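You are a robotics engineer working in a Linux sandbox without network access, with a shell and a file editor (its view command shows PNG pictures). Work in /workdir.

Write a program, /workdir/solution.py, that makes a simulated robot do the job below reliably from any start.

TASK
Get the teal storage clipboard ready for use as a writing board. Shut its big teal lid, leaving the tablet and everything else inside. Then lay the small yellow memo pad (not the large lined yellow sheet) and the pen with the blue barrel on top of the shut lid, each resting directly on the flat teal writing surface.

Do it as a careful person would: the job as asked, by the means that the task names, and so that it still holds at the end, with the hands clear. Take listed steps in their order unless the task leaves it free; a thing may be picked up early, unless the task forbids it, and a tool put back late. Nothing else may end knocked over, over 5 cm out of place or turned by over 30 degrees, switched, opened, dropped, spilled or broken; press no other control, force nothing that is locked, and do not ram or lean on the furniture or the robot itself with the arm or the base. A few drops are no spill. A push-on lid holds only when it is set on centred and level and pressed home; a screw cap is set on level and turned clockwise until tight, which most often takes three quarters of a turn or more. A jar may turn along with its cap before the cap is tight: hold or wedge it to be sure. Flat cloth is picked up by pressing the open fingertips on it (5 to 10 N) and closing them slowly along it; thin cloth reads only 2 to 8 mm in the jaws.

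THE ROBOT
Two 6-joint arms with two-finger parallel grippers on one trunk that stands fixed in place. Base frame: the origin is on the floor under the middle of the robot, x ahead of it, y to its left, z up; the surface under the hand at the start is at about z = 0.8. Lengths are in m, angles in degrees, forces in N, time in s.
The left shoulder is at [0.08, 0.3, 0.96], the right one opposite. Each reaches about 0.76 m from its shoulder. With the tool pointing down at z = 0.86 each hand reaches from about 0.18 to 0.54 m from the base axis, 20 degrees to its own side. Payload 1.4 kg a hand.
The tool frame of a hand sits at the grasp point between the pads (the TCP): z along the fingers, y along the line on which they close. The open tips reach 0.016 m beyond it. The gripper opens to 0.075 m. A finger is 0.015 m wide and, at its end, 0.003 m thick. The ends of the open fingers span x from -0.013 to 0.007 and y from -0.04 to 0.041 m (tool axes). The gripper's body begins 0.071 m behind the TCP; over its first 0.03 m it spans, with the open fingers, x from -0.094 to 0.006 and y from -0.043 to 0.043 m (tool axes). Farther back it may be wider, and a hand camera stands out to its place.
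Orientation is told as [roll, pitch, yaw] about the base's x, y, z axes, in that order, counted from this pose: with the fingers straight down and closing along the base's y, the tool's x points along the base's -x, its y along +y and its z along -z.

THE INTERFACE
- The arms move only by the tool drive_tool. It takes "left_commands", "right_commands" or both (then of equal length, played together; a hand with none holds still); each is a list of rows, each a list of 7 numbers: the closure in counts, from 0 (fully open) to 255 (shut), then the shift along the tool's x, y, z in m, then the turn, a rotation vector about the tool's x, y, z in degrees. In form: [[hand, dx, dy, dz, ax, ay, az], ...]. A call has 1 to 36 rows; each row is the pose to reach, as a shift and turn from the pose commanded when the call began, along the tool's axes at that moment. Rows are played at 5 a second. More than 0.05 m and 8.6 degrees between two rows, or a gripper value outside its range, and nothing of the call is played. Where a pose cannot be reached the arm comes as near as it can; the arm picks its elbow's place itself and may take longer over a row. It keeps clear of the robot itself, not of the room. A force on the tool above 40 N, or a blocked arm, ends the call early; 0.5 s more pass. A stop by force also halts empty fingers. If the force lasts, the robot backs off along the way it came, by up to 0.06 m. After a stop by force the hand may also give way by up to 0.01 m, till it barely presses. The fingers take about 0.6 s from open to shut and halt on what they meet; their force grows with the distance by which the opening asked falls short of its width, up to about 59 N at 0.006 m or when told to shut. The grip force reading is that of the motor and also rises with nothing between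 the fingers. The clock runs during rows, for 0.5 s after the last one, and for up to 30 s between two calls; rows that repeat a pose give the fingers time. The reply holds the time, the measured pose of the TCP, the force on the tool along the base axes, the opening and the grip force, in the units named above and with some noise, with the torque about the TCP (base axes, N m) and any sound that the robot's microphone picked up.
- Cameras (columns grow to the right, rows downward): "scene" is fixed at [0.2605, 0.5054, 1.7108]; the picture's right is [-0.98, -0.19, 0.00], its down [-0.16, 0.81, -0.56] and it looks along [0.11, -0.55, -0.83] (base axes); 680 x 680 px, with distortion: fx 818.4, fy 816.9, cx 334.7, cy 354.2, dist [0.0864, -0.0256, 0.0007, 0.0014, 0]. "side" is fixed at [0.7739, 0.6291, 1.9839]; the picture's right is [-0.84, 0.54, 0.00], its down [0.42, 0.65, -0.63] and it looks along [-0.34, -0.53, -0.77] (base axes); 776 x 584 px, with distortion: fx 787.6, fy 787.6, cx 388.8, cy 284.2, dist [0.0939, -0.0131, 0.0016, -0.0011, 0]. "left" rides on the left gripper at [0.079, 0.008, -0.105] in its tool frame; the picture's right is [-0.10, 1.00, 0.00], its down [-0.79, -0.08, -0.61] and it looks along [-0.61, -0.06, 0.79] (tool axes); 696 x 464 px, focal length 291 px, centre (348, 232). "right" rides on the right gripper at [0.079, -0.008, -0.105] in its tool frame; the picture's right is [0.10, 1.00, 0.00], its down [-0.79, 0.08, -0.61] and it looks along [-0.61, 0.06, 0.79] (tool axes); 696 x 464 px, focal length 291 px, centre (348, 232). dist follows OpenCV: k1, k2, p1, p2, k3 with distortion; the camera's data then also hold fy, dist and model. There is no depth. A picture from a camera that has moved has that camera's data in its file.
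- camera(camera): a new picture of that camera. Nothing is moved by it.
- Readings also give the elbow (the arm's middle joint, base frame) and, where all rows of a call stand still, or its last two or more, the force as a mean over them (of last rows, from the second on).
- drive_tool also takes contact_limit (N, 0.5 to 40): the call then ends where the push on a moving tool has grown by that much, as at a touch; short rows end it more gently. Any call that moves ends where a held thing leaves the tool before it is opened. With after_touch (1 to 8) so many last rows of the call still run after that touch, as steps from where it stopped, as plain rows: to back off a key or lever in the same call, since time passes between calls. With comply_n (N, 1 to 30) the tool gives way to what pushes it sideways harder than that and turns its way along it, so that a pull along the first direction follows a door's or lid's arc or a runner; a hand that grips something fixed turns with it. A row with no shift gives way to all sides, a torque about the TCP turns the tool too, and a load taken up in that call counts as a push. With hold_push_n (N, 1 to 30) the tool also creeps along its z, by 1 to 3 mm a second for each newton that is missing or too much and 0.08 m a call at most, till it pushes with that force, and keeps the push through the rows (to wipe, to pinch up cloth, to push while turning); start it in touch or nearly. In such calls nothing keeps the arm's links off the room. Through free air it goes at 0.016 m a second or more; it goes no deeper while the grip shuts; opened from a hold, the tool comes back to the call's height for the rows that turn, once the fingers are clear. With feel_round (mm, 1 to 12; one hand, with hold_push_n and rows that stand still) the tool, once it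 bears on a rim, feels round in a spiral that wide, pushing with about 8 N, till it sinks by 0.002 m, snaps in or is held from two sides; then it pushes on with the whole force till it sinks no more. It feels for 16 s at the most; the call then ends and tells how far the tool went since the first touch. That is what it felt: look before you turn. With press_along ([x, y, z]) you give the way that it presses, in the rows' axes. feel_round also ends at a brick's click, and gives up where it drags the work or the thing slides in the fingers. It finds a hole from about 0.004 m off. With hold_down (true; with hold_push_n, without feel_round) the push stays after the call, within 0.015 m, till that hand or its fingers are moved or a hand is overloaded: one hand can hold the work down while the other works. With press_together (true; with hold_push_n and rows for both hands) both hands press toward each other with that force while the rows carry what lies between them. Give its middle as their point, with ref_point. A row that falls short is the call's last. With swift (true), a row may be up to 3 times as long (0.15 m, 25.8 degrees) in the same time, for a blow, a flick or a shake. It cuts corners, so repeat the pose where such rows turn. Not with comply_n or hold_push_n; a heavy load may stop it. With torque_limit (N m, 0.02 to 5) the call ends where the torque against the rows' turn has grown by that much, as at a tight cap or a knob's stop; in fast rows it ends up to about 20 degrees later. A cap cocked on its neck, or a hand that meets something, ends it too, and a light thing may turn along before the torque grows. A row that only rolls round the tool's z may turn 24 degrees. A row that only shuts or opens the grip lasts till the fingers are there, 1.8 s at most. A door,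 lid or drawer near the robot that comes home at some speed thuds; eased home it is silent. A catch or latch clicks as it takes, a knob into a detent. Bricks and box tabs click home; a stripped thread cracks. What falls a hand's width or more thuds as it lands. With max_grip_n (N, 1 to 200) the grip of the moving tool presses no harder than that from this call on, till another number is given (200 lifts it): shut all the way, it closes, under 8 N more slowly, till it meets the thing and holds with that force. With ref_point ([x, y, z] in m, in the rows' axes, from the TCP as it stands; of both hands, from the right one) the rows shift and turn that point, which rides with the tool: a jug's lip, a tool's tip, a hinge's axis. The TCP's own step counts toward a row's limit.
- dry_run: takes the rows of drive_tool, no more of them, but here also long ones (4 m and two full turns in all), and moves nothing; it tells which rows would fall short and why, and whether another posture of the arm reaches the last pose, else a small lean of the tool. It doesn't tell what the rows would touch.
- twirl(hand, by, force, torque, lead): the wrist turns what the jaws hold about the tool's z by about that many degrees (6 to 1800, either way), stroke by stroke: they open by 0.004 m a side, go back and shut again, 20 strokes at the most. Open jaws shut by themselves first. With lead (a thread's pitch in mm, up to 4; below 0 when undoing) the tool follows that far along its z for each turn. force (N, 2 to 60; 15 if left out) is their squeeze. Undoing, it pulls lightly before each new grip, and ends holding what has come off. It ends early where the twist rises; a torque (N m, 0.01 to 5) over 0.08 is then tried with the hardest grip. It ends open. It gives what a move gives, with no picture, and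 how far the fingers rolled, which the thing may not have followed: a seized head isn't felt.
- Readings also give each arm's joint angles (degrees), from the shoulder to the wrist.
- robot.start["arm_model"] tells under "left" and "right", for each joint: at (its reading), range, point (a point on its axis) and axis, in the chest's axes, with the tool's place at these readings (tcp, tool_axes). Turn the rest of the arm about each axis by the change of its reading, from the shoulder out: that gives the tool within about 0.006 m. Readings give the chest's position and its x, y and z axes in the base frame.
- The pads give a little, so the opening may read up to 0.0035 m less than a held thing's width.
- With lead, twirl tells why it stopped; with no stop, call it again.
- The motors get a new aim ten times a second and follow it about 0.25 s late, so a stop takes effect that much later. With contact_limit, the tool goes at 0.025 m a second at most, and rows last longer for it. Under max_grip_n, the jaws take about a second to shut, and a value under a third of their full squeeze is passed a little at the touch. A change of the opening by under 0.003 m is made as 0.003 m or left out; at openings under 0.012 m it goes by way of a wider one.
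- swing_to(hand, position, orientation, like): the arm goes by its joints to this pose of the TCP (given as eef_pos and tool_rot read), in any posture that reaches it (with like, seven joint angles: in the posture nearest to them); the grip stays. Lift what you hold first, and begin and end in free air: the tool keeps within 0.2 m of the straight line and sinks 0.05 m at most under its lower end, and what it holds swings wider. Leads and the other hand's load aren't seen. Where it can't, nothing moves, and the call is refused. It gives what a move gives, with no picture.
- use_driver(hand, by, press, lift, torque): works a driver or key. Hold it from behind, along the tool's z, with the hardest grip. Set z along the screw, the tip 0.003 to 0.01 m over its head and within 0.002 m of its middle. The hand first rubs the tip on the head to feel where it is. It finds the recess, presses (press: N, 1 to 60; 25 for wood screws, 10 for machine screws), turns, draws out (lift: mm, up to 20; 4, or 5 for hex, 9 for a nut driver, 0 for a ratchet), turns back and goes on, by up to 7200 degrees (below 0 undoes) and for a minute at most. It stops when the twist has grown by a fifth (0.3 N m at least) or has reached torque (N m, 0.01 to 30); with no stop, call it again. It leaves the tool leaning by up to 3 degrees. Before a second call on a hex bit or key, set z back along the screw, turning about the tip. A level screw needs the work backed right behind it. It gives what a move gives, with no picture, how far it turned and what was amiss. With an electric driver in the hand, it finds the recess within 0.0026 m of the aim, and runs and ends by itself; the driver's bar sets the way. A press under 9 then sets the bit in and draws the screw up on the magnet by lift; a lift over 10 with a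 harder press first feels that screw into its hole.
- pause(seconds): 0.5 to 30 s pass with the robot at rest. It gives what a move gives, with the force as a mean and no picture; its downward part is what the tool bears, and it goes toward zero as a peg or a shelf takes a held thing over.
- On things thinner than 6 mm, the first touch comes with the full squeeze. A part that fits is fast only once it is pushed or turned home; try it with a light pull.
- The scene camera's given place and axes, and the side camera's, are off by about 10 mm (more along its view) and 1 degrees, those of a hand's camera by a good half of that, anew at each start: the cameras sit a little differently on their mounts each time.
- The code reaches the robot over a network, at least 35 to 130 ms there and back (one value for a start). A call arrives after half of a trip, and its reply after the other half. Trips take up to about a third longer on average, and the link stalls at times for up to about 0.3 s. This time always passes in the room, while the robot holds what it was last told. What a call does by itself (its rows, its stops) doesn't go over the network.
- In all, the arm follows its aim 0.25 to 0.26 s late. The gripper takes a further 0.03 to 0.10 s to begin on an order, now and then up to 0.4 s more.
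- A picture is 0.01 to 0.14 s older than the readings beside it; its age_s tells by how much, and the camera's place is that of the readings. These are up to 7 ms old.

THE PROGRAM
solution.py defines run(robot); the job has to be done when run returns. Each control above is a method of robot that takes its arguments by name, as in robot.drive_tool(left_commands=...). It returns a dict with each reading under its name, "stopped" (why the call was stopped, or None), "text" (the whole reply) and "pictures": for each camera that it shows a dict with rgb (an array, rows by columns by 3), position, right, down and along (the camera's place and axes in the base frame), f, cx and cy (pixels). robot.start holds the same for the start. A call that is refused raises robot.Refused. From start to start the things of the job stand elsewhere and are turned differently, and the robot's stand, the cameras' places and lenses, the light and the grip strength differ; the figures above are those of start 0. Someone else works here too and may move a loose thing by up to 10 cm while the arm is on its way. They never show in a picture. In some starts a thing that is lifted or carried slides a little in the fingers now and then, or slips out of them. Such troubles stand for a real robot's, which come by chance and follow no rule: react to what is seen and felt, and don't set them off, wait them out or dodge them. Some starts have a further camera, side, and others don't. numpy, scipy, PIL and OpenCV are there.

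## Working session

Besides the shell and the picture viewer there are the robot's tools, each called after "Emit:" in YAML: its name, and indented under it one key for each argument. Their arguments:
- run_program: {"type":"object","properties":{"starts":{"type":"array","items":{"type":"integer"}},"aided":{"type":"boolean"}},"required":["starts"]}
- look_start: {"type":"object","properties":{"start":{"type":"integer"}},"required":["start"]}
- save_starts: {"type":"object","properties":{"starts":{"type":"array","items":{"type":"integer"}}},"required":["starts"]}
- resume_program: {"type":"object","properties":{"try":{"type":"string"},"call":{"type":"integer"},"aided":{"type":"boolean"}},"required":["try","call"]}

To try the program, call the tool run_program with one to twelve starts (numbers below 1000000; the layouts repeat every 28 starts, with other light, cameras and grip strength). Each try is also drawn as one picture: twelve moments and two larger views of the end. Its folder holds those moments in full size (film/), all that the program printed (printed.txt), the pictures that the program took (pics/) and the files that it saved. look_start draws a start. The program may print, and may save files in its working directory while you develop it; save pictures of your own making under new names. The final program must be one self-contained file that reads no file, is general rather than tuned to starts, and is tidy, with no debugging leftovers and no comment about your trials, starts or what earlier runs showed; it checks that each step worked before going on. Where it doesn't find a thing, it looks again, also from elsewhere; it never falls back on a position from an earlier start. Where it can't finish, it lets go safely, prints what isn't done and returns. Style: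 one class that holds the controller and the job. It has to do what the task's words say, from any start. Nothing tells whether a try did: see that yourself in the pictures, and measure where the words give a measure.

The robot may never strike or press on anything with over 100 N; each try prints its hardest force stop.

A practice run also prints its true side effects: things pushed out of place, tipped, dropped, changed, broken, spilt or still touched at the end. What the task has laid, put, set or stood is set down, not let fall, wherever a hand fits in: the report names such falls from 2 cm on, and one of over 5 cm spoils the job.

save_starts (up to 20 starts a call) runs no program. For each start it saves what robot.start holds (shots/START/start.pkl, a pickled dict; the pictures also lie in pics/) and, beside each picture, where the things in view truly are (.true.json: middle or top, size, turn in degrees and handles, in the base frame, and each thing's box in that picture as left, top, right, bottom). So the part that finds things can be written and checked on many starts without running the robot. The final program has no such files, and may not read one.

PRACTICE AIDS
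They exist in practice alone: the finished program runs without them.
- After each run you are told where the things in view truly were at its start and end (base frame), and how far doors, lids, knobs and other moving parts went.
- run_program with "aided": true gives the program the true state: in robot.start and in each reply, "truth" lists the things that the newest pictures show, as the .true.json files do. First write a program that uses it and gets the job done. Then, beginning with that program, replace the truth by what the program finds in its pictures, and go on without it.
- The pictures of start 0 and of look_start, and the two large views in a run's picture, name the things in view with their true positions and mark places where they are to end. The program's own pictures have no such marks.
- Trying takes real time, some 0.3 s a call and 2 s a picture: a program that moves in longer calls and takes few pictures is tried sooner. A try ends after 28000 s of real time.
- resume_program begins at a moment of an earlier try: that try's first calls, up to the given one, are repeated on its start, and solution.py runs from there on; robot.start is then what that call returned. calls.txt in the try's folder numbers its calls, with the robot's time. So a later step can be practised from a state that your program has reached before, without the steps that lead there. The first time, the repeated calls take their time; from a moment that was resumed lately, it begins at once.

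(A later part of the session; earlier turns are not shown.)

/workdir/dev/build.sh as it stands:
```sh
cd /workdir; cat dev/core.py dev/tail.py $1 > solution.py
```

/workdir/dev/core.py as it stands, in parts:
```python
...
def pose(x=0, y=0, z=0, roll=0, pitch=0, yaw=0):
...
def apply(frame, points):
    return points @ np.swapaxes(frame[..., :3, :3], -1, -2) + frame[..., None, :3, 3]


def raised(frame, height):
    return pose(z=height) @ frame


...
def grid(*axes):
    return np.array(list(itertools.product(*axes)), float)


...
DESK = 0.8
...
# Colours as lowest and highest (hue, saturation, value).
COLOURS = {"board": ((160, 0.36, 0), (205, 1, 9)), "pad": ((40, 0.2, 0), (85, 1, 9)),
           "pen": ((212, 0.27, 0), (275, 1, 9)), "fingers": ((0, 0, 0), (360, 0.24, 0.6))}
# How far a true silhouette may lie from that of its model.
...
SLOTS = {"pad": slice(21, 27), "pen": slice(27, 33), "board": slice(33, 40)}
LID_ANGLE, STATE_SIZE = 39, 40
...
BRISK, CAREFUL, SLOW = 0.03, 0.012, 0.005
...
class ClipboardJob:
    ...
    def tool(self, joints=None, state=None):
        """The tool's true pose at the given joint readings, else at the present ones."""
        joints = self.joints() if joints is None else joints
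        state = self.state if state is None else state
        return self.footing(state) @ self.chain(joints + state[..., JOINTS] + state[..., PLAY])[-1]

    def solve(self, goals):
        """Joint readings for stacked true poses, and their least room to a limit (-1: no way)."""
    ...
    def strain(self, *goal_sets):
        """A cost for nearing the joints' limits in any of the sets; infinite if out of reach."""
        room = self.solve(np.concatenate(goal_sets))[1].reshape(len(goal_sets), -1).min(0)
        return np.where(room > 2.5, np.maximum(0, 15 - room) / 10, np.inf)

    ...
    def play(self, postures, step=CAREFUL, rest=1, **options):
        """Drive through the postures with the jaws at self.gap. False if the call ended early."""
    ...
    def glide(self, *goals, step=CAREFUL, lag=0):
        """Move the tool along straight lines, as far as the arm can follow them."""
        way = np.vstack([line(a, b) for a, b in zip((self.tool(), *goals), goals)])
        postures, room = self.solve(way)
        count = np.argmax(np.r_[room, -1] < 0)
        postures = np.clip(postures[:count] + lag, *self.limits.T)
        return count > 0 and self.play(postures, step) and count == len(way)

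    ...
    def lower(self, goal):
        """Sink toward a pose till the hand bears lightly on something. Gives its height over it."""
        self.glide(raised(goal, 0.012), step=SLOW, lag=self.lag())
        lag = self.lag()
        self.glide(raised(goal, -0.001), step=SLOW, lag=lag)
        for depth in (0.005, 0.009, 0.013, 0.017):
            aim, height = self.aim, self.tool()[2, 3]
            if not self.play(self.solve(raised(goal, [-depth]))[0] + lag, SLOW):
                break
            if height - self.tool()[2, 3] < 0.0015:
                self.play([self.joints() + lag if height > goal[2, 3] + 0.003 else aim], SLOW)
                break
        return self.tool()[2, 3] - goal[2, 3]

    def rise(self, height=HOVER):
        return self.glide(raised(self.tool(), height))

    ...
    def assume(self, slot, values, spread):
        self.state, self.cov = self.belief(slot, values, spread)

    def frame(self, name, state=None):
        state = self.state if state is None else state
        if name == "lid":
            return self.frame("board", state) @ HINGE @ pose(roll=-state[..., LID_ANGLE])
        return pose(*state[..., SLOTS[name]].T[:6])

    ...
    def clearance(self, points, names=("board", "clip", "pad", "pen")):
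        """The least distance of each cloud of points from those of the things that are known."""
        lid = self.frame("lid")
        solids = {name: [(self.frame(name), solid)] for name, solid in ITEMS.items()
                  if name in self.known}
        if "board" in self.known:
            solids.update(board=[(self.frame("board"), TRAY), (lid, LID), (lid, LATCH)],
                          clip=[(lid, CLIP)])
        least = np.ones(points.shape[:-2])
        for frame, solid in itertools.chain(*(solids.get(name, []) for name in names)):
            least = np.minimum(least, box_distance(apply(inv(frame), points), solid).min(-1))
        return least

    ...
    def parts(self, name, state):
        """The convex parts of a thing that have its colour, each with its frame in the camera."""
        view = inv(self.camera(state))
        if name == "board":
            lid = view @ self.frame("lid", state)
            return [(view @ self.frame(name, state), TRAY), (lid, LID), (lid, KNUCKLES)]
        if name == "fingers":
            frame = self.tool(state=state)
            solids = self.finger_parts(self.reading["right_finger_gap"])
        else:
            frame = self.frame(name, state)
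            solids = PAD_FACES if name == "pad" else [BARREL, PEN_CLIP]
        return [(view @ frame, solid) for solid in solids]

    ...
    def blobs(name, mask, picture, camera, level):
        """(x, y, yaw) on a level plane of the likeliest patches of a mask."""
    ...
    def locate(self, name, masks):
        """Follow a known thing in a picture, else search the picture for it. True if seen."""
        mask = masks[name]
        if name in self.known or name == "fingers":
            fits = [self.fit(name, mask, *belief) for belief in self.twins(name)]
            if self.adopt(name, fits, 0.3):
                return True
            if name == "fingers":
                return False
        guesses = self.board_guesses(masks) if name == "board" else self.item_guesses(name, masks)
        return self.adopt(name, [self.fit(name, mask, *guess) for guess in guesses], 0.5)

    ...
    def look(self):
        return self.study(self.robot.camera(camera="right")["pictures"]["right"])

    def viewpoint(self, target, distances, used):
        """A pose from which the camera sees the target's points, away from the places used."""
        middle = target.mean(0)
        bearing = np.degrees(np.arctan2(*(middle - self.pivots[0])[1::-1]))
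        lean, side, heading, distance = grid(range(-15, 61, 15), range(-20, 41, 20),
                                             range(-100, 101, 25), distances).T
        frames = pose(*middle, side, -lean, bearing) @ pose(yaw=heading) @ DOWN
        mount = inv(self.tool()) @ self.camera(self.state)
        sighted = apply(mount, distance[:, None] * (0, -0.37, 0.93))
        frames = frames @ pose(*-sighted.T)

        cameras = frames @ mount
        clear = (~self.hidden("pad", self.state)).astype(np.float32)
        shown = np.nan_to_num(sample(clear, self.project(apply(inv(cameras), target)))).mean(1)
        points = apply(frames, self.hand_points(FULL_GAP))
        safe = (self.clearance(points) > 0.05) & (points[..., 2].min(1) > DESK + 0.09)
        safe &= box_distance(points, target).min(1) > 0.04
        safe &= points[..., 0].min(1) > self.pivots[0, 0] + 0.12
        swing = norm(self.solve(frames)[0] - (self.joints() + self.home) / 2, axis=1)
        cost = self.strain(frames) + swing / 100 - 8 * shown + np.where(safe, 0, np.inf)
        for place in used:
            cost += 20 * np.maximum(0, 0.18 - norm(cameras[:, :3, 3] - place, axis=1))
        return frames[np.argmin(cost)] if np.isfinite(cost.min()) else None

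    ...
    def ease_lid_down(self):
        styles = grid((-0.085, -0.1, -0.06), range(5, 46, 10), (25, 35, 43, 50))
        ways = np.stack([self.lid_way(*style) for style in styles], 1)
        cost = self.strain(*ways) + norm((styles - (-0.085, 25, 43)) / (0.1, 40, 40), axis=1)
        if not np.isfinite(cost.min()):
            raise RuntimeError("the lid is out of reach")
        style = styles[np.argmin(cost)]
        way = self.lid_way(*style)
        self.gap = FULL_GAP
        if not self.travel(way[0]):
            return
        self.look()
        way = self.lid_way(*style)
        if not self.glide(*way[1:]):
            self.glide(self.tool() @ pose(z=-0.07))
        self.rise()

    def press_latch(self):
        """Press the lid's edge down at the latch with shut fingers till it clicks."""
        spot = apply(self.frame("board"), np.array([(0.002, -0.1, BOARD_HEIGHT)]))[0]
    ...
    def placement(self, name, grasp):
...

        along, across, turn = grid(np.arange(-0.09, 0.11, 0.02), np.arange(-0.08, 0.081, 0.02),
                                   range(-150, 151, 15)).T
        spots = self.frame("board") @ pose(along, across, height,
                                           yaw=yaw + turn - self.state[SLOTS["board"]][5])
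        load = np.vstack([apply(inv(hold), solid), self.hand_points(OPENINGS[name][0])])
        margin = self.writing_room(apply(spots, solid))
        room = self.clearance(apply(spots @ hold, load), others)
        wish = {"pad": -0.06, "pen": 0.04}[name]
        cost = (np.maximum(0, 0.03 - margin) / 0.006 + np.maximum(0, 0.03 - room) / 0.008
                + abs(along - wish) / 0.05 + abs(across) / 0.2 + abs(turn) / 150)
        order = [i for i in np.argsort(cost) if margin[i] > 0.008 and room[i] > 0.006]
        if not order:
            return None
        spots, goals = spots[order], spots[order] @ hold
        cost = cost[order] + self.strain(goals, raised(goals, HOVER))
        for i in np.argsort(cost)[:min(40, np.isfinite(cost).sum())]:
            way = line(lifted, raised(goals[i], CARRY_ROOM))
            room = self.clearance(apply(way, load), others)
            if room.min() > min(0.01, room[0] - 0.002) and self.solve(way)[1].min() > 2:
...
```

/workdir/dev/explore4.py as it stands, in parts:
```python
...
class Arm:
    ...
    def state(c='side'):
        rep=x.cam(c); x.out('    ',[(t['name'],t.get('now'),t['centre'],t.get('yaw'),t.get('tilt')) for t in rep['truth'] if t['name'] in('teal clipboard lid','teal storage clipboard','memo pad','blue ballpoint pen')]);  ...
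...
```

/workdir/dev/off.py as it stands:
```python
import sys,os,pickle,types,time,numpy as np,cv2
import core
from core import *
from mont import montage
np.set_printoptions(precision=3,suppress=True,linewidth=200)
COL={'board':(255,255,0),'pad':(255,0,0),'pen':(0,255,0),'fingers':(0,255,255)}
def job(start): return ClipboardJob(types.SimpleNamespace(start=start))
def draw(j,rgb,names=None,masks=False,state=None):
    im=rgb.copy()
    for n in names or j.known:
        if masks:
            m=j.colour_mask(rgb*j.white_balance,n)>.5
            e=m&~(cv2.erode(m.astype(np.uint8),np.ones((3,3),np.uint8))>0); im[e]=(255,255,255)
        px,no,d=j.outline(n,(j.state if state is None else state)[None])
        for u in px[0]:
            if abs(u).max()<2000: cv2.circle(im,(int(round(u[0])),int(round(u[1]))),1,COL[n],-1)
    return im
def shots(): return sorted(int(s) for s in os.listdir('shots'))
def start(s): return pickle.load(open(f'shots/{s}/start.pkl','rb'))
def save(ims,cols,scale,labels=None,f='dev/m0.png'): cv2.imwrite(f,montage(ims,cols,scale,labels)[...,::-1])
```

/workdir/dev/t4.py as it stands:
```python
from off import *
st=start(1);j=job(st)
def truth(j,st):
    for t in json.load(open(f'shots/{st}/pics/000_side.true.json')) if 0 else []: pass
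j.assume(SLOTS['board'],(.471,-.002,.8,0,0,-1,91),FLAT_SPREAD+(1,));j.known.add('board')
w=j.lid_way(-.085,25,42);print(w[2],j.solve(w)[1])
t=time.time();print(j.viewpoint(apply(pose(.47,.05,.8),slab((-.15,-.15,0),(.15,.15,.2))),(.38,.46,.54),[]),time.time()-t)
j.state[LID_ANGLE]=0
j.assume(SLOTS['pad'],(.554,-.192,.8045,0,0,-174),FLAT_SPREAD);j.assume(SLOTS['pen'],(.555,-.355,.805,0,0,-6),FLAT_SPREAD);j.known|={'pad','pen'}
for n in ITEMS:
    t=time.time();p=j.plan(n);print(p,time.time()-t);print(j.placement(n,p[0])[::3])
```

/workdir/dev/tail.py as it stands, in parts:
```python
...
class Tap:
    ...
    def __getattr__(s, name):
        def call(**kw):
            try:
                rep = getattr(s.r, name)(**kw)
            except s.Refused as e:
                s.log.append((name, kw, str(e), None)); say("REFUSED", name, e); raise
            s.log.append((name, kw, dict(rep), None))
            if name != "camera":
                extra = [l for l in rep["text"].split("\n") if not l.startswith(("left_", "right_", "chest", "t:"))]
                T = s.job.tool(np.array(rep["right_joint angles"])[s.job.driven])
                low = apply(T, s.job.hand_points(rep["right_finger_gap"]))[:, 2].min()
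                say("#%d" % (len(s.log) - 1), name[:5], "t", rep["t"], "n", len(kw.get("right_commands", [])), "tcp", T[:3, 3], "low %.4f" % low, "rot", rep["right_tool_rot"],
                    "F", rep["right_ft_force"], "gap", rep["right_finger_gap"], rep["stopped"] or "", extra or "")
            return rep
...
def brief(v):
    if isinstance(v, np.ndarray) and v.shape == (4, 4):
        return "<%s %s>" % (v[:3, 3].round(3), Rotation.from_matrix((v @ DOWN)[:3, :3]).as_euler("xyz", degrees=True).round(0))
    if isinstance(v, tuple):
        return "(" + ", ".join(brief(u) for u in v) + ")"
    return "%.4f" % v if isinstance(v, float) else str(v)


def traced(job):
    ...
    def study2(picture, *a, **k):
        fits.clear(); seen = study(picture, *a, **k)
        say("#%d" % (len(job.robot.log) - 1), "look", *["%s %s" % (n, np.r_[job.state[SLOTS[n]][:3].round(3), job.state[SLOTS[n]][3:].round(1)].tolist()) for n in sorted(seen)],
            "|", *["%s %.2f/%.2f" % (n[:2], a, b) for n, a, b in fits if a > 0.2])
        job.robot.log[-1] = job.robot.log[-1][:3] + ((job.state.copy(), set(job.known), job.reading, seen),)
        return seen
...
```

View /workdir/dev/m0.png

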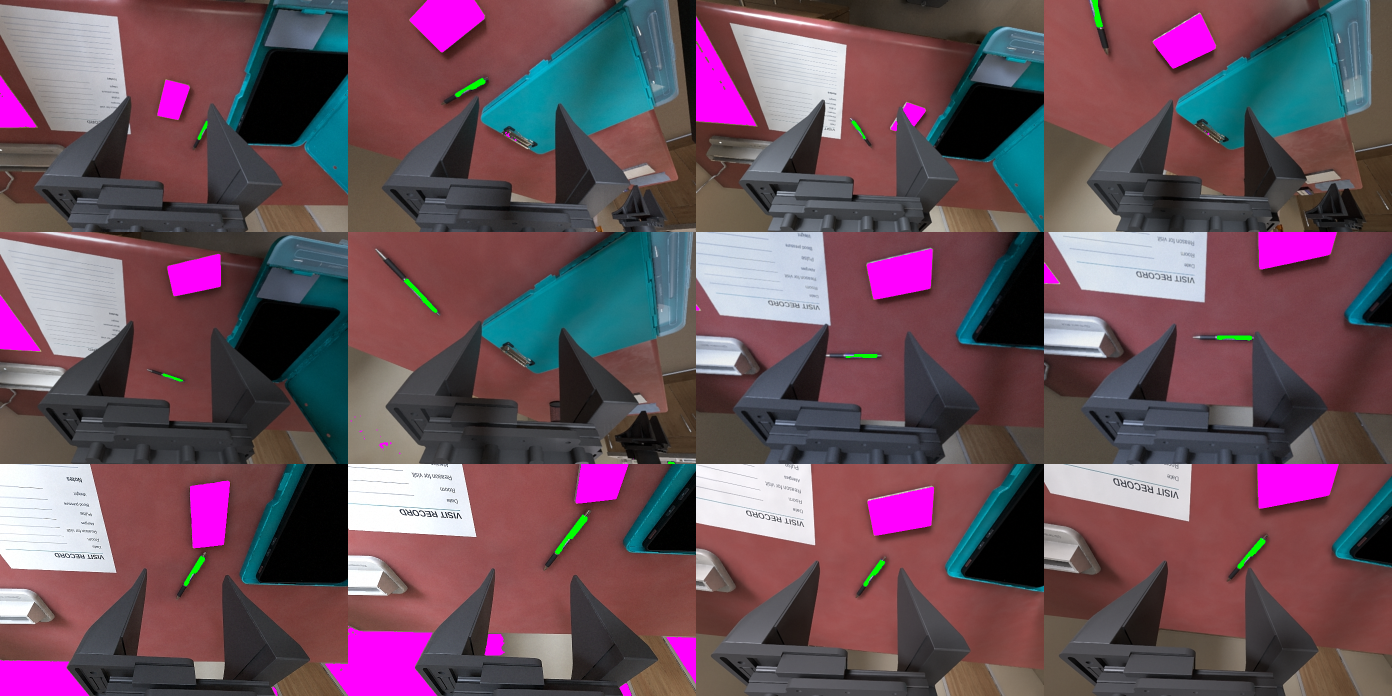

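```bash
cd /workdir && python3 - <<'E'
s=open('dev/core.py').read()
def rep(a,b):
    global s
    assert s.count(a)==1,(a,s.count(a)); s=s.replace(a,b)
rep('((40, 0.2, 0), (85, 1, 9))','((34, 0.25, 0), (95, 1, 9))');rep('(212, 0.27, 0)','(214, 0.26, 0)')
rep('''        if "board" in self.known:
            x, y, *_, yaw, _ = self.state[SLOTS["board"]]
            yaws, angles = yaw + np.arange(-30, 31, 15), (0, 95)
        else:
            (x, y, _), yaws, angles = blobs[0], np.arange(-180, 180, 15), [95]
        guesses = grid(x + around, y + around, [DESK], [0], [0], yaws, angles)
''','''        x, y, _ = blobs[0]
        guesses = grid(x + around, y + around, [DESK], [0], [0], range(-180, 180, 15), [95])
        if "board" in self.known:
            # Shut, it looks alike from both ends, so only turns near the last one are tried.
            x, y, *_, yaw, _ = self.state[SLOTS["board"]]
            yaws = yaw + np.arange(-30, 31, 15)
            guesses = np.vstack([guesses, grid(x + around, y + around, [DESK], [0], [0], yaws, [0])])
''')
rep('''for guess in guesses], 0.5)''','''for guess in guesses], 0.38 if name == "board" else 0.6)''')
rep('''            if name == "fingers":
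                return False
''','''            if name == "fingers" or (name == "board" and fits[0][1] < 0.3):
                return False
''')
rep('''        cost = self.strain(frames) + swing / 100 - 8 * shown + np.where(safe, 0, np.inf)
''','''        steepness = (cameras[:, 2, 3] - middle[2]) / distance
        cost = self.strain(frames) + swing / 100 - 8 * shown - 4 * steepness
        cost[~safe] = np.inf
''')
rep('cost += 20 * np.maximum(0, 0.18','cost += 60 * np.maximum(0, 0.15')
rep('''        lean, side, heading, distance = grid(range(-15, 61, 15), range(-20, 41, 20),
                                             range(-100, 101, 25), distances).T''','''        lean, side, heading, aside, distance = grid(range(-15, 61, 15), range(-20, 41, 20),
                                             range(-100, 101, 25), (-0.3, 0, 0.3), distances).T''')
rep('''        sighted = apply(mount, distance[:, None] * (0, -0.37, 0.93))
''','''        sighted = apply(mount, distance[:, None] * (np.outer(aside, (1, 0, 0)) + (0, -0.35, 0.92)))
''')
rep('''            self.glide(self.tool() @ pose(z=-0.07))
        self.rise()
''','''            self.glide(self.tool() @ pose(z=-0.07))
        self.rise()
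        if "board" not in self.look():
            self.assume(slice(LID_ANGLE, None), 1, [3])
''')
a=s.index('        for depth in (0.005, 0.009');b=s.index('    def rise(')
s=s[:a]+'''        for depth in (0.005, 0.009, 0.013, 0.017):
            before = self.tool()[2, 3]
            sunk = self.play(self.solve(raised(goal, [-depth]))[0] + lag, SLOW)
            if not sunk or before - self.tool()[2, 3] < 0.0015:
                break
        height = self.tool()[2, 3] - goal[2, 3]
        self.play(self.solve(raised(goal, [height - 0.002]))[0] + lag, SLOW)
        return height

'''+s[b:]
rep('''        wish = {"pad": -0.06, "pen": 0.04}[name]
        cost = (np.maximum(0, 0.03 - margin) / 0.006 + np.maximum(0, 0.03 - room) / 0.008
                + abs(along - wish) / 0.05 + abs(across) / 0.2 + abs(turn) / 150)
''','''        # The pen may roll a little; the pad keeps to the end without the clip to leave it room.
        wish = {"pad": 0.022, "pen": 0.04}[name]
        cost = (np.maximum(0, wish - margin) / 0.006 + np.maximum(0, 0.025 - room) / 0.008
                + abs(across) / 0.2 + abs(turn) / 150)
        if name == "pad":
            cost += apply(inv(self.frame("board")) @ spots, solid)[..., 0].max(1) / 0.025 + 2
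''')
open('dev/core.py','w').write(s)
s=open('dev/tail.py').read()
rep('("left_", "right_", "chest", "t:")','("left_", "right_", "chest", "t:", "left joints", "right joints")')
rep('''name[:5], "t", rep["t"], "n", len(kw.get("right_commands", [])), "tcp", T[:3, 3], "low %.4f" % low, "rot", rep["right_tool_rot"],''','''name[0], len(kw.get("right_commands", [])), brief(T), "low %.4f" % low,''')
rep('''*["%s %.2f/%.2f" % (n[:2], a, b) for n, a, b in fits if a > 0.2]''','''*["%s %.2f/%.2f" % (n[:2], *max([f[1:] for f in fits if f[0] == n and f[1] > .2], key=lambda f: f[1])) for n in sorted({f[0] for f in fits if f[1] > .2})]''')
open('dev/tail.py','w').write(s)
E
python3 dev/t4.py | grep -E "\]\] |0\.0[37]|float"; sh dev/build.sh
```

```text
 [ 0.     0.     0.     1.   ]] [41.049 29.028 56.705 60.524 62.841 64.082 54.829 46.612 39.75  34.715 33.323 34.709]
 [ 0.     0.     0.     1.   ]] 0.46961402893066406
       [ 0.   ,  0.   ,  0.   ,  1.   ]]), 0.075) 0.5053296089172363
(np.float64(1.0762993586074985), array([[-0.156,  0.988,  0.   ,  0.401],
       [ 0.   ,  0.   ,  0.   ,  1.   ]]), 0.034) 0.4157290458679199
(np.float64(0.24596713390826747), array([[ 0.995,  0.105,  0.   ,  0.46 ],
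```

Emit:
run_program:
  starts: [1,3,4,5,8,9]

```text
start 1: the program ran to its end; ended at 133 s after 77 calls; force stops 0; side effects: none; picture: runs/008_start1/film.png
truly, at the start (base frame, m): teal clipboard lid middle [0.499, 0.132, 0.941], turned to 91.0 degrees (shut 0.0, open 110.0); memo pad middle [0.554, -0.192, 0.804], turned -174.0 degrees; teal clipboard writing board top [0.485, 0.134, 0.941], turned 89.0 degrees; blue ballpoint pen middle [0.555, -0.355, 0.805], turned -6.0 degrees; blue pen button middle [0.486, -0.349, 0.805], slid to -0.0 (shut 0.0, open 0.005); visit form middle [0.495, -0.492, 0.8], its own corners [[0.359, -0.379, 0.8], [0.352, -0.595, 0.801], [0.631, -0.605, 0.8], [0.638, -0.389, 0.8]], 100% lying open; memo pad middle [0.363, -0.059, 0.807], turned -91.0 degrees; teal clipboard latch middle [0.475, 0.121, 1.063], turned to -0.0 degrees (shut 0.0, open 30.0); teal clipboard clip middle [0.621, 0.135, 0.941], turned to -0.0 degrees (shut 0.0, open 50.0); lab request pad middle [0.475, 0.565, 0.805], turned -84.0 degrees; touch stylus middle [0.301, -0.021, 0.807], turned 88.0 degrees; black ballpoint pen middle [0.32, -0.011, 0.808], turned -90.0 degrees; teal storage clipboard middle [0.471, -0.002, 0.814], turned -91.0 degrees; teal clipboard pen flap middle [0.308, 0.0, 0.825], turned to -0.0 degrees (shut 0.0, open 91.0); tablet middle [0.52, -0.002, 0.81], turned -90.0 degrees; pen pot middle [0.765, 0.47, 0.849], turned -90.0 degrees
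truly, at the end (base frame, m): teal clipboard lid middle [0.496, -0.003, 0.826], turned to -0.0 degrees (shut 0.0, open 110.0); memo pad middle [0.398, -0.007, 0.832], turned -86.0 degrees; teal clipboard writing board top [0.483, -0.003, 0.828], turned -91.0 degrees; blue ballpoint pen middle [0.5, -0.003, 0.833], turned 69.0 degrees; teal clipboard pen flap middle [0.308, 0.001, 0.825], turned to -0.0 degrees (shut 0.0, open 91.0); black ballpoint pen middle [0.32, -0.01, 0.808], turned -90.0 degrees; black pen button middle [0.319, 0.059, 0.808], slid to -0.0 (shut 0.0, open 0.005); lab request pad middle [0.475, 0.565, 0.805], turned -84.0 degrees; blue pen button middle [0.475, -0.068, 0.833], slid to -0.0 (shut 0.0, open 0.005); memo pad middle [0.363, -0.059, 0.807], turned -91.0 degrees; touch stylus middle [0.301, -0.021, 0.807], turned 88.0 degrees; teal storage clipboard middle [0.471, -0.002, 0.814], turned -91.0 degrees; teal clipboard latch middle [0.471, -0.124, 0.812], turned to -0.0 degrees (shut 0.0, open 30.0); teal clipboard clip middle [0.618, -0.005, 0.831], turned to -0.0 degrees (shut 0.0, open 50.0); screen cloth middle [0.442, 0.74, 0.801], its own corners [[0.362, 0.815, 0.801], [0.369, 0.67, 0.801], [0.514, 0.67, 0.801], [0.507, 0.814, 0.801]], 100% lying open; left top drawer middle [0.544, 0.602, 0.653], slid to 0.0 (shut 0.0, open 0.42)
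truly, parts that move: teal clipboard lid turns from 0 (shut) to 110 (open) degrees: 91 at the start, -0 to 91 on the way, -0 at the end; blue pen button slides from 0 (shut) to 5 (open) mm: -0 at the start, -0 to -0 on the way, -0 at the end; teal clipboard latch turns from 0 (shut) to 30 (open) degrees: -0 at the start, -0 to 3.7 on the way, -0 at the end; teal clipboard clip turns from 0 (shut) to 50 (open) degrees: -0 at the start, -0 to -0 on the way, -0 at the end; teal clipboard pen flap turns from 0 (shut) to 91 (open) degrees: -0 at the start, -0 to -0 on the way, -0 at the end; tablet volume-down key slides from 0 (shut) to 1 (open) mm: -0 at the start, -0 to -0 on the way, -0 at the end; left top drawer slides from 0 (shut) to 420 (open) mm: 0 at the start, 0 to 0 on the way, 0 at the end; tablet volume-up key slides from 0 (shut) to 1 (open) mm: -0 at the start, -0 to -0 on the way, -0 at the end
{'pad': True, 'pen': True} True

start 3: the program ran to its end; ended at 114 s after 66 calls; force stops 0; side effects: none; picture: runs/008_start3/film.png
truly, at the start (base frame, m): teal clipboard lid middle [0.399, 0.182, 0.941], turned to 91.0 degrees (shut 0.0, open 110.0); memo pad middle [0.345, -0.153, 0.804], turned -34.0 degrees; teal clipboard writing board top [0.385, 0.184, 0.941], turned 89.0 degrees; blue ballpoint pen middle [0.533, -0.17, 0.805], turned 105.0 degrees; visit form middle [0.395, -0.442, 0.8], its own corners [[0.259, -0.329, 0.8], [0.252, -0.545, 0.801], [0.531, -0.555, 0.8], [0.538, -0.339, 0.8]], 100% lying open; teal clipboard clip middle [0.521, 0.185, 0.941], turned to -0.0 degrees (shut 0.0, open 50.0); blue pen button middle [0.552, -0.237, 0.805], slid to -0.0 (shut 0.0, open 0.005); teal clipboard latch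 middle [0.375, 0.171, 1.063], turned to -0.0 degrees (shut 0.0, open 30.0); tablet middle [0.42, 0.048, 0.81], turned -90.0 degrees; teal storage clipboard middle [0.371, 0.048, 0.814], turned -91.0 degrees; tablet volume-down key middle [0.457, -0.044, 0.812], slid to -0.0 (shut 0.0, open 0.001); tablet volume-up key middle [0.479, -0.044, 0.812], slid to -0.0 (shut 0.0, open 0.001); tablet power key middle [0.517, -0.044, 0.812], slid to -0.0 (shut 0.0, open 0.001); teal clipboard pen flap middle [0.208, 0.05, 0.825], turned to -0.0 degrees (shut 0.0, open 91.0); black ballpoint pen middle [0.22, 0.039, 0.808], turned -90.0 degrees; lab request pad middle [0.375, 0.615, 0.805], turned -84.0 degrees
truly, at the end (base frame, m): teal clipboard lid middle [0.396, 0.047, 0.826], turned to -0.0 degrees (shut 0.0, open 110.0); memo pad middle [0.269, 0.026, 0.832], turned 86.0 degrees; teal clipboard writing board top [0.383, 0.047, 0.828], turned -91.0 degrees; blue ballpoint pen middle [0.367, 0.048, 0.833], turned 121.0 degrees; teal clipboard pen flap middle [0.208, 0.05, 0.825], turned to -0.0 degrees (shut 0.0, open 91.0); memo pad middle [0.263, -0.009, 0.807], turned -91.0 degrees; teal storage clipboard middle [0.371, 0.047, 0.814], turned -91.0 degrees; blue pen button middle [0.403, -0.011, 0.833], slid to -0.0 (shut 0.0, open 0.005); black ballpoint pen middle [0.22, 0.039, 0.808], turned -90.0 degrees; black pen button middle [0.219, 0.109, 0.808], slid to -0.0 (shut 0.0, open 0.005); touch stylus middle [0.201, 0.029, 0.807], turned 88.0 degrees; tablet middle [0.42, 0.048, 0.81], turned -90.0 degrees; teal clipboard latch middle [0.371, -0.075, 0.812], turned to -0.0 degrees (shut 0.0, open 30.0); lab request pad middle [0.375, 0.615, 0.805], turned -84.0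 degrees; teal clipboard clip middle [0.518, 0.045, 0.831], turned to -0.0 degrees (shut 0.0, open 50.0); pen pot middle [0.665, 0.52, 0.849], turned -90.0 degrees
truly, parts that move: teal clipboard lid turns from 0 (shut) to 110 (open) degrees: 91 at the start, -0 to 91 on the way, -0 at the end; teal clipboard clip turns from 0 (shut) to 50 (open) degrees: -0 at the start, -0 to -0 on the way, -0 at the end; blue pen button slides from 0 (shut) to 5 (open) mm: -0 at the start, -0 to -0 on the way, -0 at the end; teal clipboard latch turns from 0 (shut) to 30 (open) degrees: -0 at the start, -0 to 5.9 on the way, -0 at the end; tablet volume-down key slides from 0 (shut) to 1 (open) mm: -0 at the start, -0 to -0 on the way, -0 at the end; tablet volume-up key slides from 0 (shut) to 1 (open) mm: -0 at the start, -0 to -0 on the way, -0 at the end; tablet power key slides from 0 (shut) to 1 (open) mm: -0 at the start, -0 to -0 on the way, -0 at the end; teal clipboard pen flap turns from 0 (shut) to 91 (open) degrees: -0 at the start, -0 to -0 on the way, -0 at the end
{'pad': True, 'pen': True} True

start 4: the program ran to its end; ended at 126 s after 73 calls; force stops 0; side effects: none; picture: runs/008_start4/film.png
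truly, at the start (base frame, m): teal clipboard lid middle [0.449, 0.182, 0.941], turned to 91.0 degrees (shut 0.0, open 110.0); memo pad middle [0.314, -0.199, 0.804], turned -79.0 degrees; teal clipboard writing board top [0.435, 0.184, 0.941], turned 89.0 degrees; blue ballpoint pen middle [0.627, -0.264, 0.805], turned -51.0 degrees; visit form middle [0.445, -0.442, 0.8], its own corners [[0.309, -0.329, 0.8], [0.302, -0.545, 0.801], [0.581, -0.555, 0.8], [0.588, -0.339, 0.8]], 100% lying open; teal clipboard clip middle [0.571, 0.185, 0.941], turned to -0.0 degrees (shut 0.0, open 50.0); blue pen button middle [0.583, -0.21, 0.805], slid to -0.0 (shut 0.0, open 0.005); teal clipboard latch middle [0.425, 0.171, 1.063], turned to -0.0 degrees (shut 0.0, open 30.0); black pen button middle [0.269, 0.109, 0.808], slid to -0.0 (shut 0.0, open 0.005); teal storage clipboard middle [0.421, 0.048, 0.814], turned -91.0 degrees; tablet middle [0.47, 0.048, 0.81], turned -90.0 degrees; tablet volume-down key middle [0.507, -0.044, 0.812], slid to -0.0 (shut 0.0, open 0.001); teal clipboard pen flap middle [0.258, 0.05, 0.825], turned to -0.0 degrees (shut 0.0, open 91.0); black ballpoint pen middle [0.27, 0.039, 0.808], turned -90.0 degrees; tablet volume-up key middle [0.529, -0.044, 0.812], slid to -0.0 (shut 0.0, open 0.001); memo pad middle [0.313, -0.009, 0.807], turned -91.0 degrees
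truly, at the end (base frame, m): teal clipboard lid middle [0.446, 0.047, 0.829], turned to 1.2 degrees (shut 0.0, open 110.0); memo pad middle [0.342, 0.023, 0.836], turned -95.0 degrees; teal clipboard writing board top [0.433, 0.048, 0.831], turned -91.0 degrees; blue ballpoint pen middle [0.45, 0.038, 0.836], turned -51.0 degrees; blue pen button middle [0.405, 0.092, 0.835], slid to -0.0 (shut 0.0, open 0.005); memo pad middle [0.313, -0.009, 0.807], turned -91.0 degrees; teal clipboard latch middle [0.421, -0.075, 0.818], turned to 2.9 degrees (shut 0.0, open 30.0); teal clipboard pen flap middle [0.258, 0.051, 0.825], turned to -0.0 degrees (shut 0.0, open 91.0); teal storage clipboard middle [0.421, 0.048, 0.814], turned -91.0 degrees; black ballpoint pen middle [0.27, 0.04, 0.808], turned -90.0 degrees; touch stylus middle [0.251, 0.029, 0.807], turned 88.0 degrees; tablet middle [0.47, 0.048, 0.81], turned -90.0 degrees; lab request pad middle [0.425, 0.615, 0.805], turned -84.0 degrees; black pen button middle [0.269, 0.109, 0.808], slid to -0.0 (shut 0.0, open 0.005); teal clipboard clip middle [0.568, 0.045, 0.834], turned to -0.0 degrees (shut 0.0, open 50.0); pen pot middle [0.715, 0.52, 0.849], turned -90.0 degrees
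truly, parts that move: teal clipboard lid turns from 0 (shut) to 110 (open) degrees: 91 at the start, 0.7 to 91 on the way, 1.2 at the end; teal clipboard clip turns from 0 (shut) to 50 (open) degrees: -0 at the start, -0 to -0 on the way, -0 at the end; blue pen button slides from 0 (shut) to 5 (open) mm: -0 at the start, -0 to -0 on the way, -0 at the end; teal clipboard latch turns from 0 (shut) to 30 (open) degrees: -0 at the start, -0 to 8.6 on the way, 2.9 at the end; black pen button slides from 0 (shut) to 5 (open) mm: -0 at the start, -0 to -0 on the way, -0 at the end; tablet volume-down key slides from 0 (shut) to 1 (open) mm: -0 at the start, -0 to -0 on the way, -0 at the end; teal clipboard pen flap turns from 0 (shut) to 91 (open) degrees: -0 at the start, -0 to -0 on the way, -0 at the end; tablet volume-up key slides from 0 (shut) to 1 (open) mm: -0 at the start, -0 to -0 on the way, -0 at the end
{'pad': True, 'pen': True} True

start 5: the program ran to its end; ended at 128 s after 73 calls; force stops 0; side effects: none; picture: runs/008_start5/film.png
truly, at the start (base frame, m): teal clipboard lid middle [0.449, 0.182, 0.941], turned to 91.0 degrees (shut 0.0, open 110.0); memo pad middle [0.319, -0.161, 0.804], turned -132.0 degrees; teal clipboard writing board top [0.435, 0.184, 0.941], turned 89.0 degrees; blue ballpoint pen middle [0.428, -0.162, 0.805], turned 59.0 degrees; blue pen button middle [0.393, -0.222, 0.805], slid to -0.0 (shut 0.0, open 0.005); visit form middle [0.445, -0.442, 0.8], its own corners [[0.309, -0.329, 0.8], [0.302, -0.545, 0.801], [0.581, -0.555, 0.8], [0.588, -0.339, 0.8]], 100% lying open; teal clipboard clip middle [0.571, 0.185, 0.941], turned to -0.0 degrees (shut 0.0, open 50.0); teal clipboard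 latch middle [0.425, 0.171, 1.063], turned to -0.0 degrees (shut 0.0, open 30.0); teal storage clipboard middle [0.421, 0.048, 0.814], turned -91.0 degrees; tablet middle [0.47, 0.048, 0.81], turned -90.0 degrees; tablet volume-down key middle [0.507, -0.044, 0.812], slid to -0.0 (shut 0.0, open 0.001); teal clipboard pen flap middle [0.258, 0.05, 0.825], turned to -0.0 degrees (shut 0.0, open 91.0); tablet volume-up key middle [0.529, -0.044, 0.812], slid to -0.0 (shut 0.0, open 0.001); black ballpoint pen middle [0.27, 0.039, 0.808], turned -90.0 degrees; memo pad middle [0.313, -0.009, 0.807], turned -91.0 degrees; tablet power key middle [0.567, -0.044, 0.812], slid to -0.0 (shut 0.0, open 0.001)
truly, at the end (base frame, m): teal clipboard lid middle [0.446, 0.047, 0.828], turned to 1.1 degrees (shut 0.0, open 110.0); memo pad middle [0.32, 0.007, 0.836], turned -86.0 degrees; teal clipboard writing board top [0.433, 0.048, 0.83], turned -91.0 degrees; blue ballpoint pen middle [0.402, 0.051, 0.835], turned 75.0 degrees; blue pen button middle [0.384, -0.017, 0.836], slid to -0.0 (shut 0.0, open 0.005); memo pad middle [0.313, -0.009, 0.807], turned -91.0 degrees; teal clipboard pen flap middle [0.258, 0.051, 0.825], turned to -0.0 degrees (shut 0.0, open 91.0); teal storage clipboard middle [0.421, 0.048, 0.814], turned -91.0 degrees; black ballpoint pen middle [0.27, 0.04, 0.808], turned -90.0 degrees; touch stylus middle [0.251, 0.029, 0.807], turned 88.0 degrees; teal clipboard latch middle [0.421, -0.075, 0.817], turned to 4.1 degrees (shut 0.0, open 30.0); black pen button middle [0.269, 0.109, 0.808], slid to -0.0 (shut 0.0, open 0.005); tablet middle [0.47, 0.048, 0.81], turned -90.0 degrees; lab request pad middle [0.425, 0.615, 0.805], turned -84.0 degrees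; teal clipboard clip middle [0.568, 0.045, 0.834], turned to -0.0 degrees (shut 0.0, open 50.0); pen pot middle [0.715, 0.52, 0.849], turned -90.0 degrees
truly, parts that move: teal clipboard lid turns from 0 (shut) to 110 (open) degrees: 91 at the start, 0.6 to 91 on the way, 1.1 at the end; blue pen button slides from 0 (shut) to 5 (open) mm: -0 at the start, -0 to -0 on the way, -0 at the end; teal clipboard clip turns from 0 (shut) to 50 (open) degrees: -0 at the start, -0 to -0 on the way, -0 at the end; teal clipboard latch turns from 0 (shut) to 30 (open) degrees: -0 at the start, -0 to 9.3 on the way, 4.1 at the end; tablet volume-down key slides from 0 (shut) to 1 (open) mm: -0 at the start, -0 to -0 on the way, -0 at the end; teal clipboard pen flap turns from 0 (shut) to 91 (open) degrees: -0 at the start, -0 to -0 on the way, -0 at the end; tablet volume-up key slides from 0 (shut) to 1 (open) mm: -0 at the start, -0 to -0 on the way, -0 at the end; tablet power key slides from 0 (shut) to 1 (open) mm: -0 at the start, -0 to -0 on the way, -0 at the end
{'pad': True, 'pen': True} True

start 8: the program ran to its end; ended at 122 s after 71 calls; force stops 0; side effects: none; picture: runs/008_start8/film.png
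truly, at the start (base frame, m): teal clipboard lid middle [0.449, 0.082, 0.941], turned to 91.0 degrees (shut 0.0, open 110.0); memo pad middle [0.473, -0.262, 0.804], turned 8.0 degrees; teal clipboard writing board top [0.435, 0.084, 0.941], turned 89.0 degrees; blue ballpoint pen middle [0.603, -0.284, 0.805], turned -22.0 degrees; blue pen button middle [0.538, -0.259, 0.805], slid to -0.0 (shut 0.0, open 0.005); tablet volume-down key middle [0.507, -0.144, 0.812], slid to -0.0 (shut 0.0, open 0.001); memo pad middle [0.313, -0.109, 0.807], turned -91.0 degrees; lab request pad middle [0.425, 0.515, 0.805], turned -84.0 degrees; teal storage clipboard middle [0.421, -0.052, 0.814], turned -91.0 degrees; visit form middle [0.445, -0.542, 0.8], its own corners [[0.309, -0.429, 0.8], [0.302, -0.645, 0.801], [0.581, -0.655, 0.8], [0.588, -0.439, 0.8]], 100% lying open; tablet middle [0.47, -0.052, 0.81], turned -90.0 degrees; touch stylus middle [0.251, -0.071, 0.807], turned 88.0 degrees; teal clipboard clip middle [0.571, 0.085, 0.941], turned to -0.0 degrees (shut 0.0, open 50.0); black ballpoint pen middle [0.27, -0.061, 0.808], turned -90.0 degrees; teal clipboard pen flap middle [0.258, -0.05, 0.825], turned to -0.0 degrees (shut 0.0, open 91.0); teal clipboard latch middle [0.425, 0.071, 1.063], turned to -0.0 degrees (shut 0.0, open 30.0)
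truly, at the end (base frame, m): teal clipboard lid middle [0.446, -0.053, 0.826], turned to -0.0 degrees (shut 0.0, open 110.0); memo pad middle [0.321, -0.055, 0.832], turned 84.0 degrees; teal clipboard writing board top [0.433, -0.053, 0.828], turned -91.0 degrees; blue ballpoint pen middle [0.427, -0.062, 0.833], turned -68.0 degrees; blue pen button middle [0.4, 0.001, 0.833], slid to -0.0 (shut 0.0, open 0.005); lab request pad middle [0.425, 0.515, 0.805], turned -84.0 degrees; teal clipboard pen flap middle [0.258, -0.049, 0.825], turned to -0.0 degrees (shut 0.0, open 91.0); teal storage clipboard middle [0.421, -0.052, 0.814], turned -91.0 degrees; memo pad middle [0.313, -0.109, 0.807], turned -91.0 degrees; black ballpoint pen middle [0.27, -0.061, 0.808], turned -90.0 degrees; black pen button middle [0.269, 0.009, 0.808], slid to -0.0 (shut 0.0, open 0.005); tablet middle [0.47, -0.052, 0.81], turned -90.0 degrees; touch stylus middle [0.251, -0.071, 0.807], turned 88.0 degrees; teal clipboard latch middle [0.421, -0.174, 0.812], turned to -0.0 degrees (shut 0.0, open 30.0); teal clipboard clip middle [0.568, -0.055, 0.831], turned to -0.0 degrees (shut 0.0, open 50.0); screen cloth middle [0.392, 0.69, 0.801], its own corners [[0.312, 0.765, 0.801], [0.319, 0.62, 0.801], [0.464, 0.62, 0.801], [0.457, 0.764, 0.801]], 100% lying open
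truly, parts that move: teal clipboard lid turns from 0 (shut) to 110 (open) degrees: 91 at the start, -0 to 91 on the way, -0 at the end; blue pen button slides from 0 (shut) to 5 (open) mm: -0 at the start, -0 to -0 on the way, -0 at the end; tablet volume-down key slides from 0 (shut) to 1 (open) mm: -0 at the start, -0 to -0 on the way, -0 at the end; teal clipboard clip turns from 0 (shut) to 50 (open) degrees: -0 at the start, -0 to -0 on the way, -0 at the end; teal clipboard pen flap turns from 0 (shut) to 91 (open) degrees: -0 at the start, -0 to -0 on the way, -0 at the end; teal clipboard latch turns from 0 (shut) to 30 (open) degrees: -0 at the start, -0 to 6.1 on the way, -0 at the end; left top drawer slides from 0 (shut) to 420 (open) mm: 0 at the start, 0 to 0 on the way, 0 at the end; black pen button slides from 0 (shut) to 5 (open) mm: -0 at the start, -0 to -0 on the way, -0 at the end
{'pad': True, 'pen': True} True

start 9: the program ran to its end; ended at 122 s after 69 calls; force stops 0; side effects: none; picture: runs/008_start9/film.png
truly, at the start (base frame, m): teal clipboard lid middle [0.399, 0.132, 0.941], turned to 91.0 degrees (shut 0.0, open 110.0); memo pad middle [0.434, -0.267, 0.804], turned -74.0 degrees; teal clipboard writing board top [0.385, 0.134, 0.941], turned 89.0 degrees; blue ballpoint pen middle [0.618, -0.349, 0.805], turned -85.0 degrees; visit form middle [0.395, -0.492, 0.8], its own corners [[0.259, -0.379, 0.8], [0.252, -0.595, 0.801], [0.531, -0.605, 0.8], [0.538, -0.389, 0.8]], 100% lying open; teal clipboard clip middle [0.521, 0.135, 0.941], turned to -0.0 degrees (shut 0.0, open 50.0); tablet volume-down key middle [0.457, -0.094, 0.812], slid to -0.0 (shut 0.0, open 0.001); blue pen button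 middle [0.612, -0.279, 0.805], slid to -0.0 (shut 0.0, open 0.005); tablet volume-up key middle [0.479, -0.094, 0.812], slid to -0.0 (shut 0.0, open 0.001); tablet power key middle [0.517, -0.094, 0.812], slid to -0.0 (shut 0.0, open 0.001); teal clipboard latch middle [0.375, 0.121, 1.063], turned to -0.0 degrees (shut 0.0, open 30.0); lab request pad middle [0.375, 0.565, 0.805], turned -84.0 degrees; memo pad middle [0.263, -0.059, 0.807], turned -91.0 degrees; tablet middle [0.42, -0.002, 0.81], turned -90.0 degrees; teal storage clipboard middle [0.371, -0.002, 0.814], turned -91.0 degrees; pen pot middle [0.665, 0.47, 0.849], turned -90.0 degrees
truly, at the end (base frame, m): teal clipboard lid middle [0.396, -0.003, 0.828], turned to 1.1 degrees (shut 0.0, open 110.0); memo pad middle [0.302, -0.009, 0.835], turned -89.0 degrees; teal clipboard writing board top [0.383, -0.002, 0.83], turned -91.0 degrees; blue ballpoint pen middle [0.424, -0.002, 0.835], turned -56.0 degrees; blue pen button middle [0.384, 0.055, 0.834], slid to -0.0 (shut 0.0, open 0.005); teal storage clipboard middle [0.371, -0.002, 0.814], turned -91.0 degrees; tablet middle [0.42, -0.002, 0.81], turned -90.0 degrees; memo pad middle [0.263, -0.059, 0.807], turned -91.0 degrees; teal clipboard pen flap middle [0.208, 0.001, 0.825], turned to -0.0 degrees (shut 0.0, open 91.0); black ballpoint pen middle [0.22, -0.01, 0.808], turned -90.0 degrees; lab request pad middle [0.375, 0.565, 0.805], turned -84.0 degrees; teal clipboard latch middle [0.371, -0.125, 0.818], turned to 3.1 degrees (shut 0.0, open 30.0); black pen button middle [0.219, 0.059, 0.808], slid to -0.0 (shut 0.0, open 0.005); touch stylus middle [0.201, -0.021, 0.807], turned 88.0 degrees; teal clipboard clip middle [0.518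, -0.005, 0.834], turned to -0.0 degrees (shut 0.0, open 50.0); pen pot middle [0.665, 0.47, 0.849], turned -90.0 degrees
truly, parts that move: teal clipboard lid turns from 0 (shut) to 110 (open) degrees: 91 at the start, 0.6 to 91 on the way, 1.1 at the end; teal clipboard clip turns from 0 (shut) to 50 (open) degrees: -0 at the start, -0 to -0 on the way, -0 at the end; tablet volume-down key slides from 0 (shut) to 1 (open) mm: -0 at the start, -0 to -0 on the way, -0 at the end; blue pen button slides from 0 (shut) to 5 (open) mm: -0 at the start, -0 to -0 on the way, -0 at the end; tablet volume-up key slides from 0 (shut) to 1 (open) mm: -0 at the start, -0 to -0 on the way, -0 at the end; tablet power key slides from 0 (shut) to 1 (open) mm: -0 at the start, -0 to -0 on the way, -0 at the end; teal clipboard latch turns from 0 (shut) to 30 (open) degrees: -0 at the start, -0 to 9.6 on the way, 3.1 at the end; teal clipboard pen flap turns from 0 (shut) to 91 (open) degrees: -0 at the start, -0 to -0 on the way, -0 at the end
{'pad': True, 'pen': True} True
```

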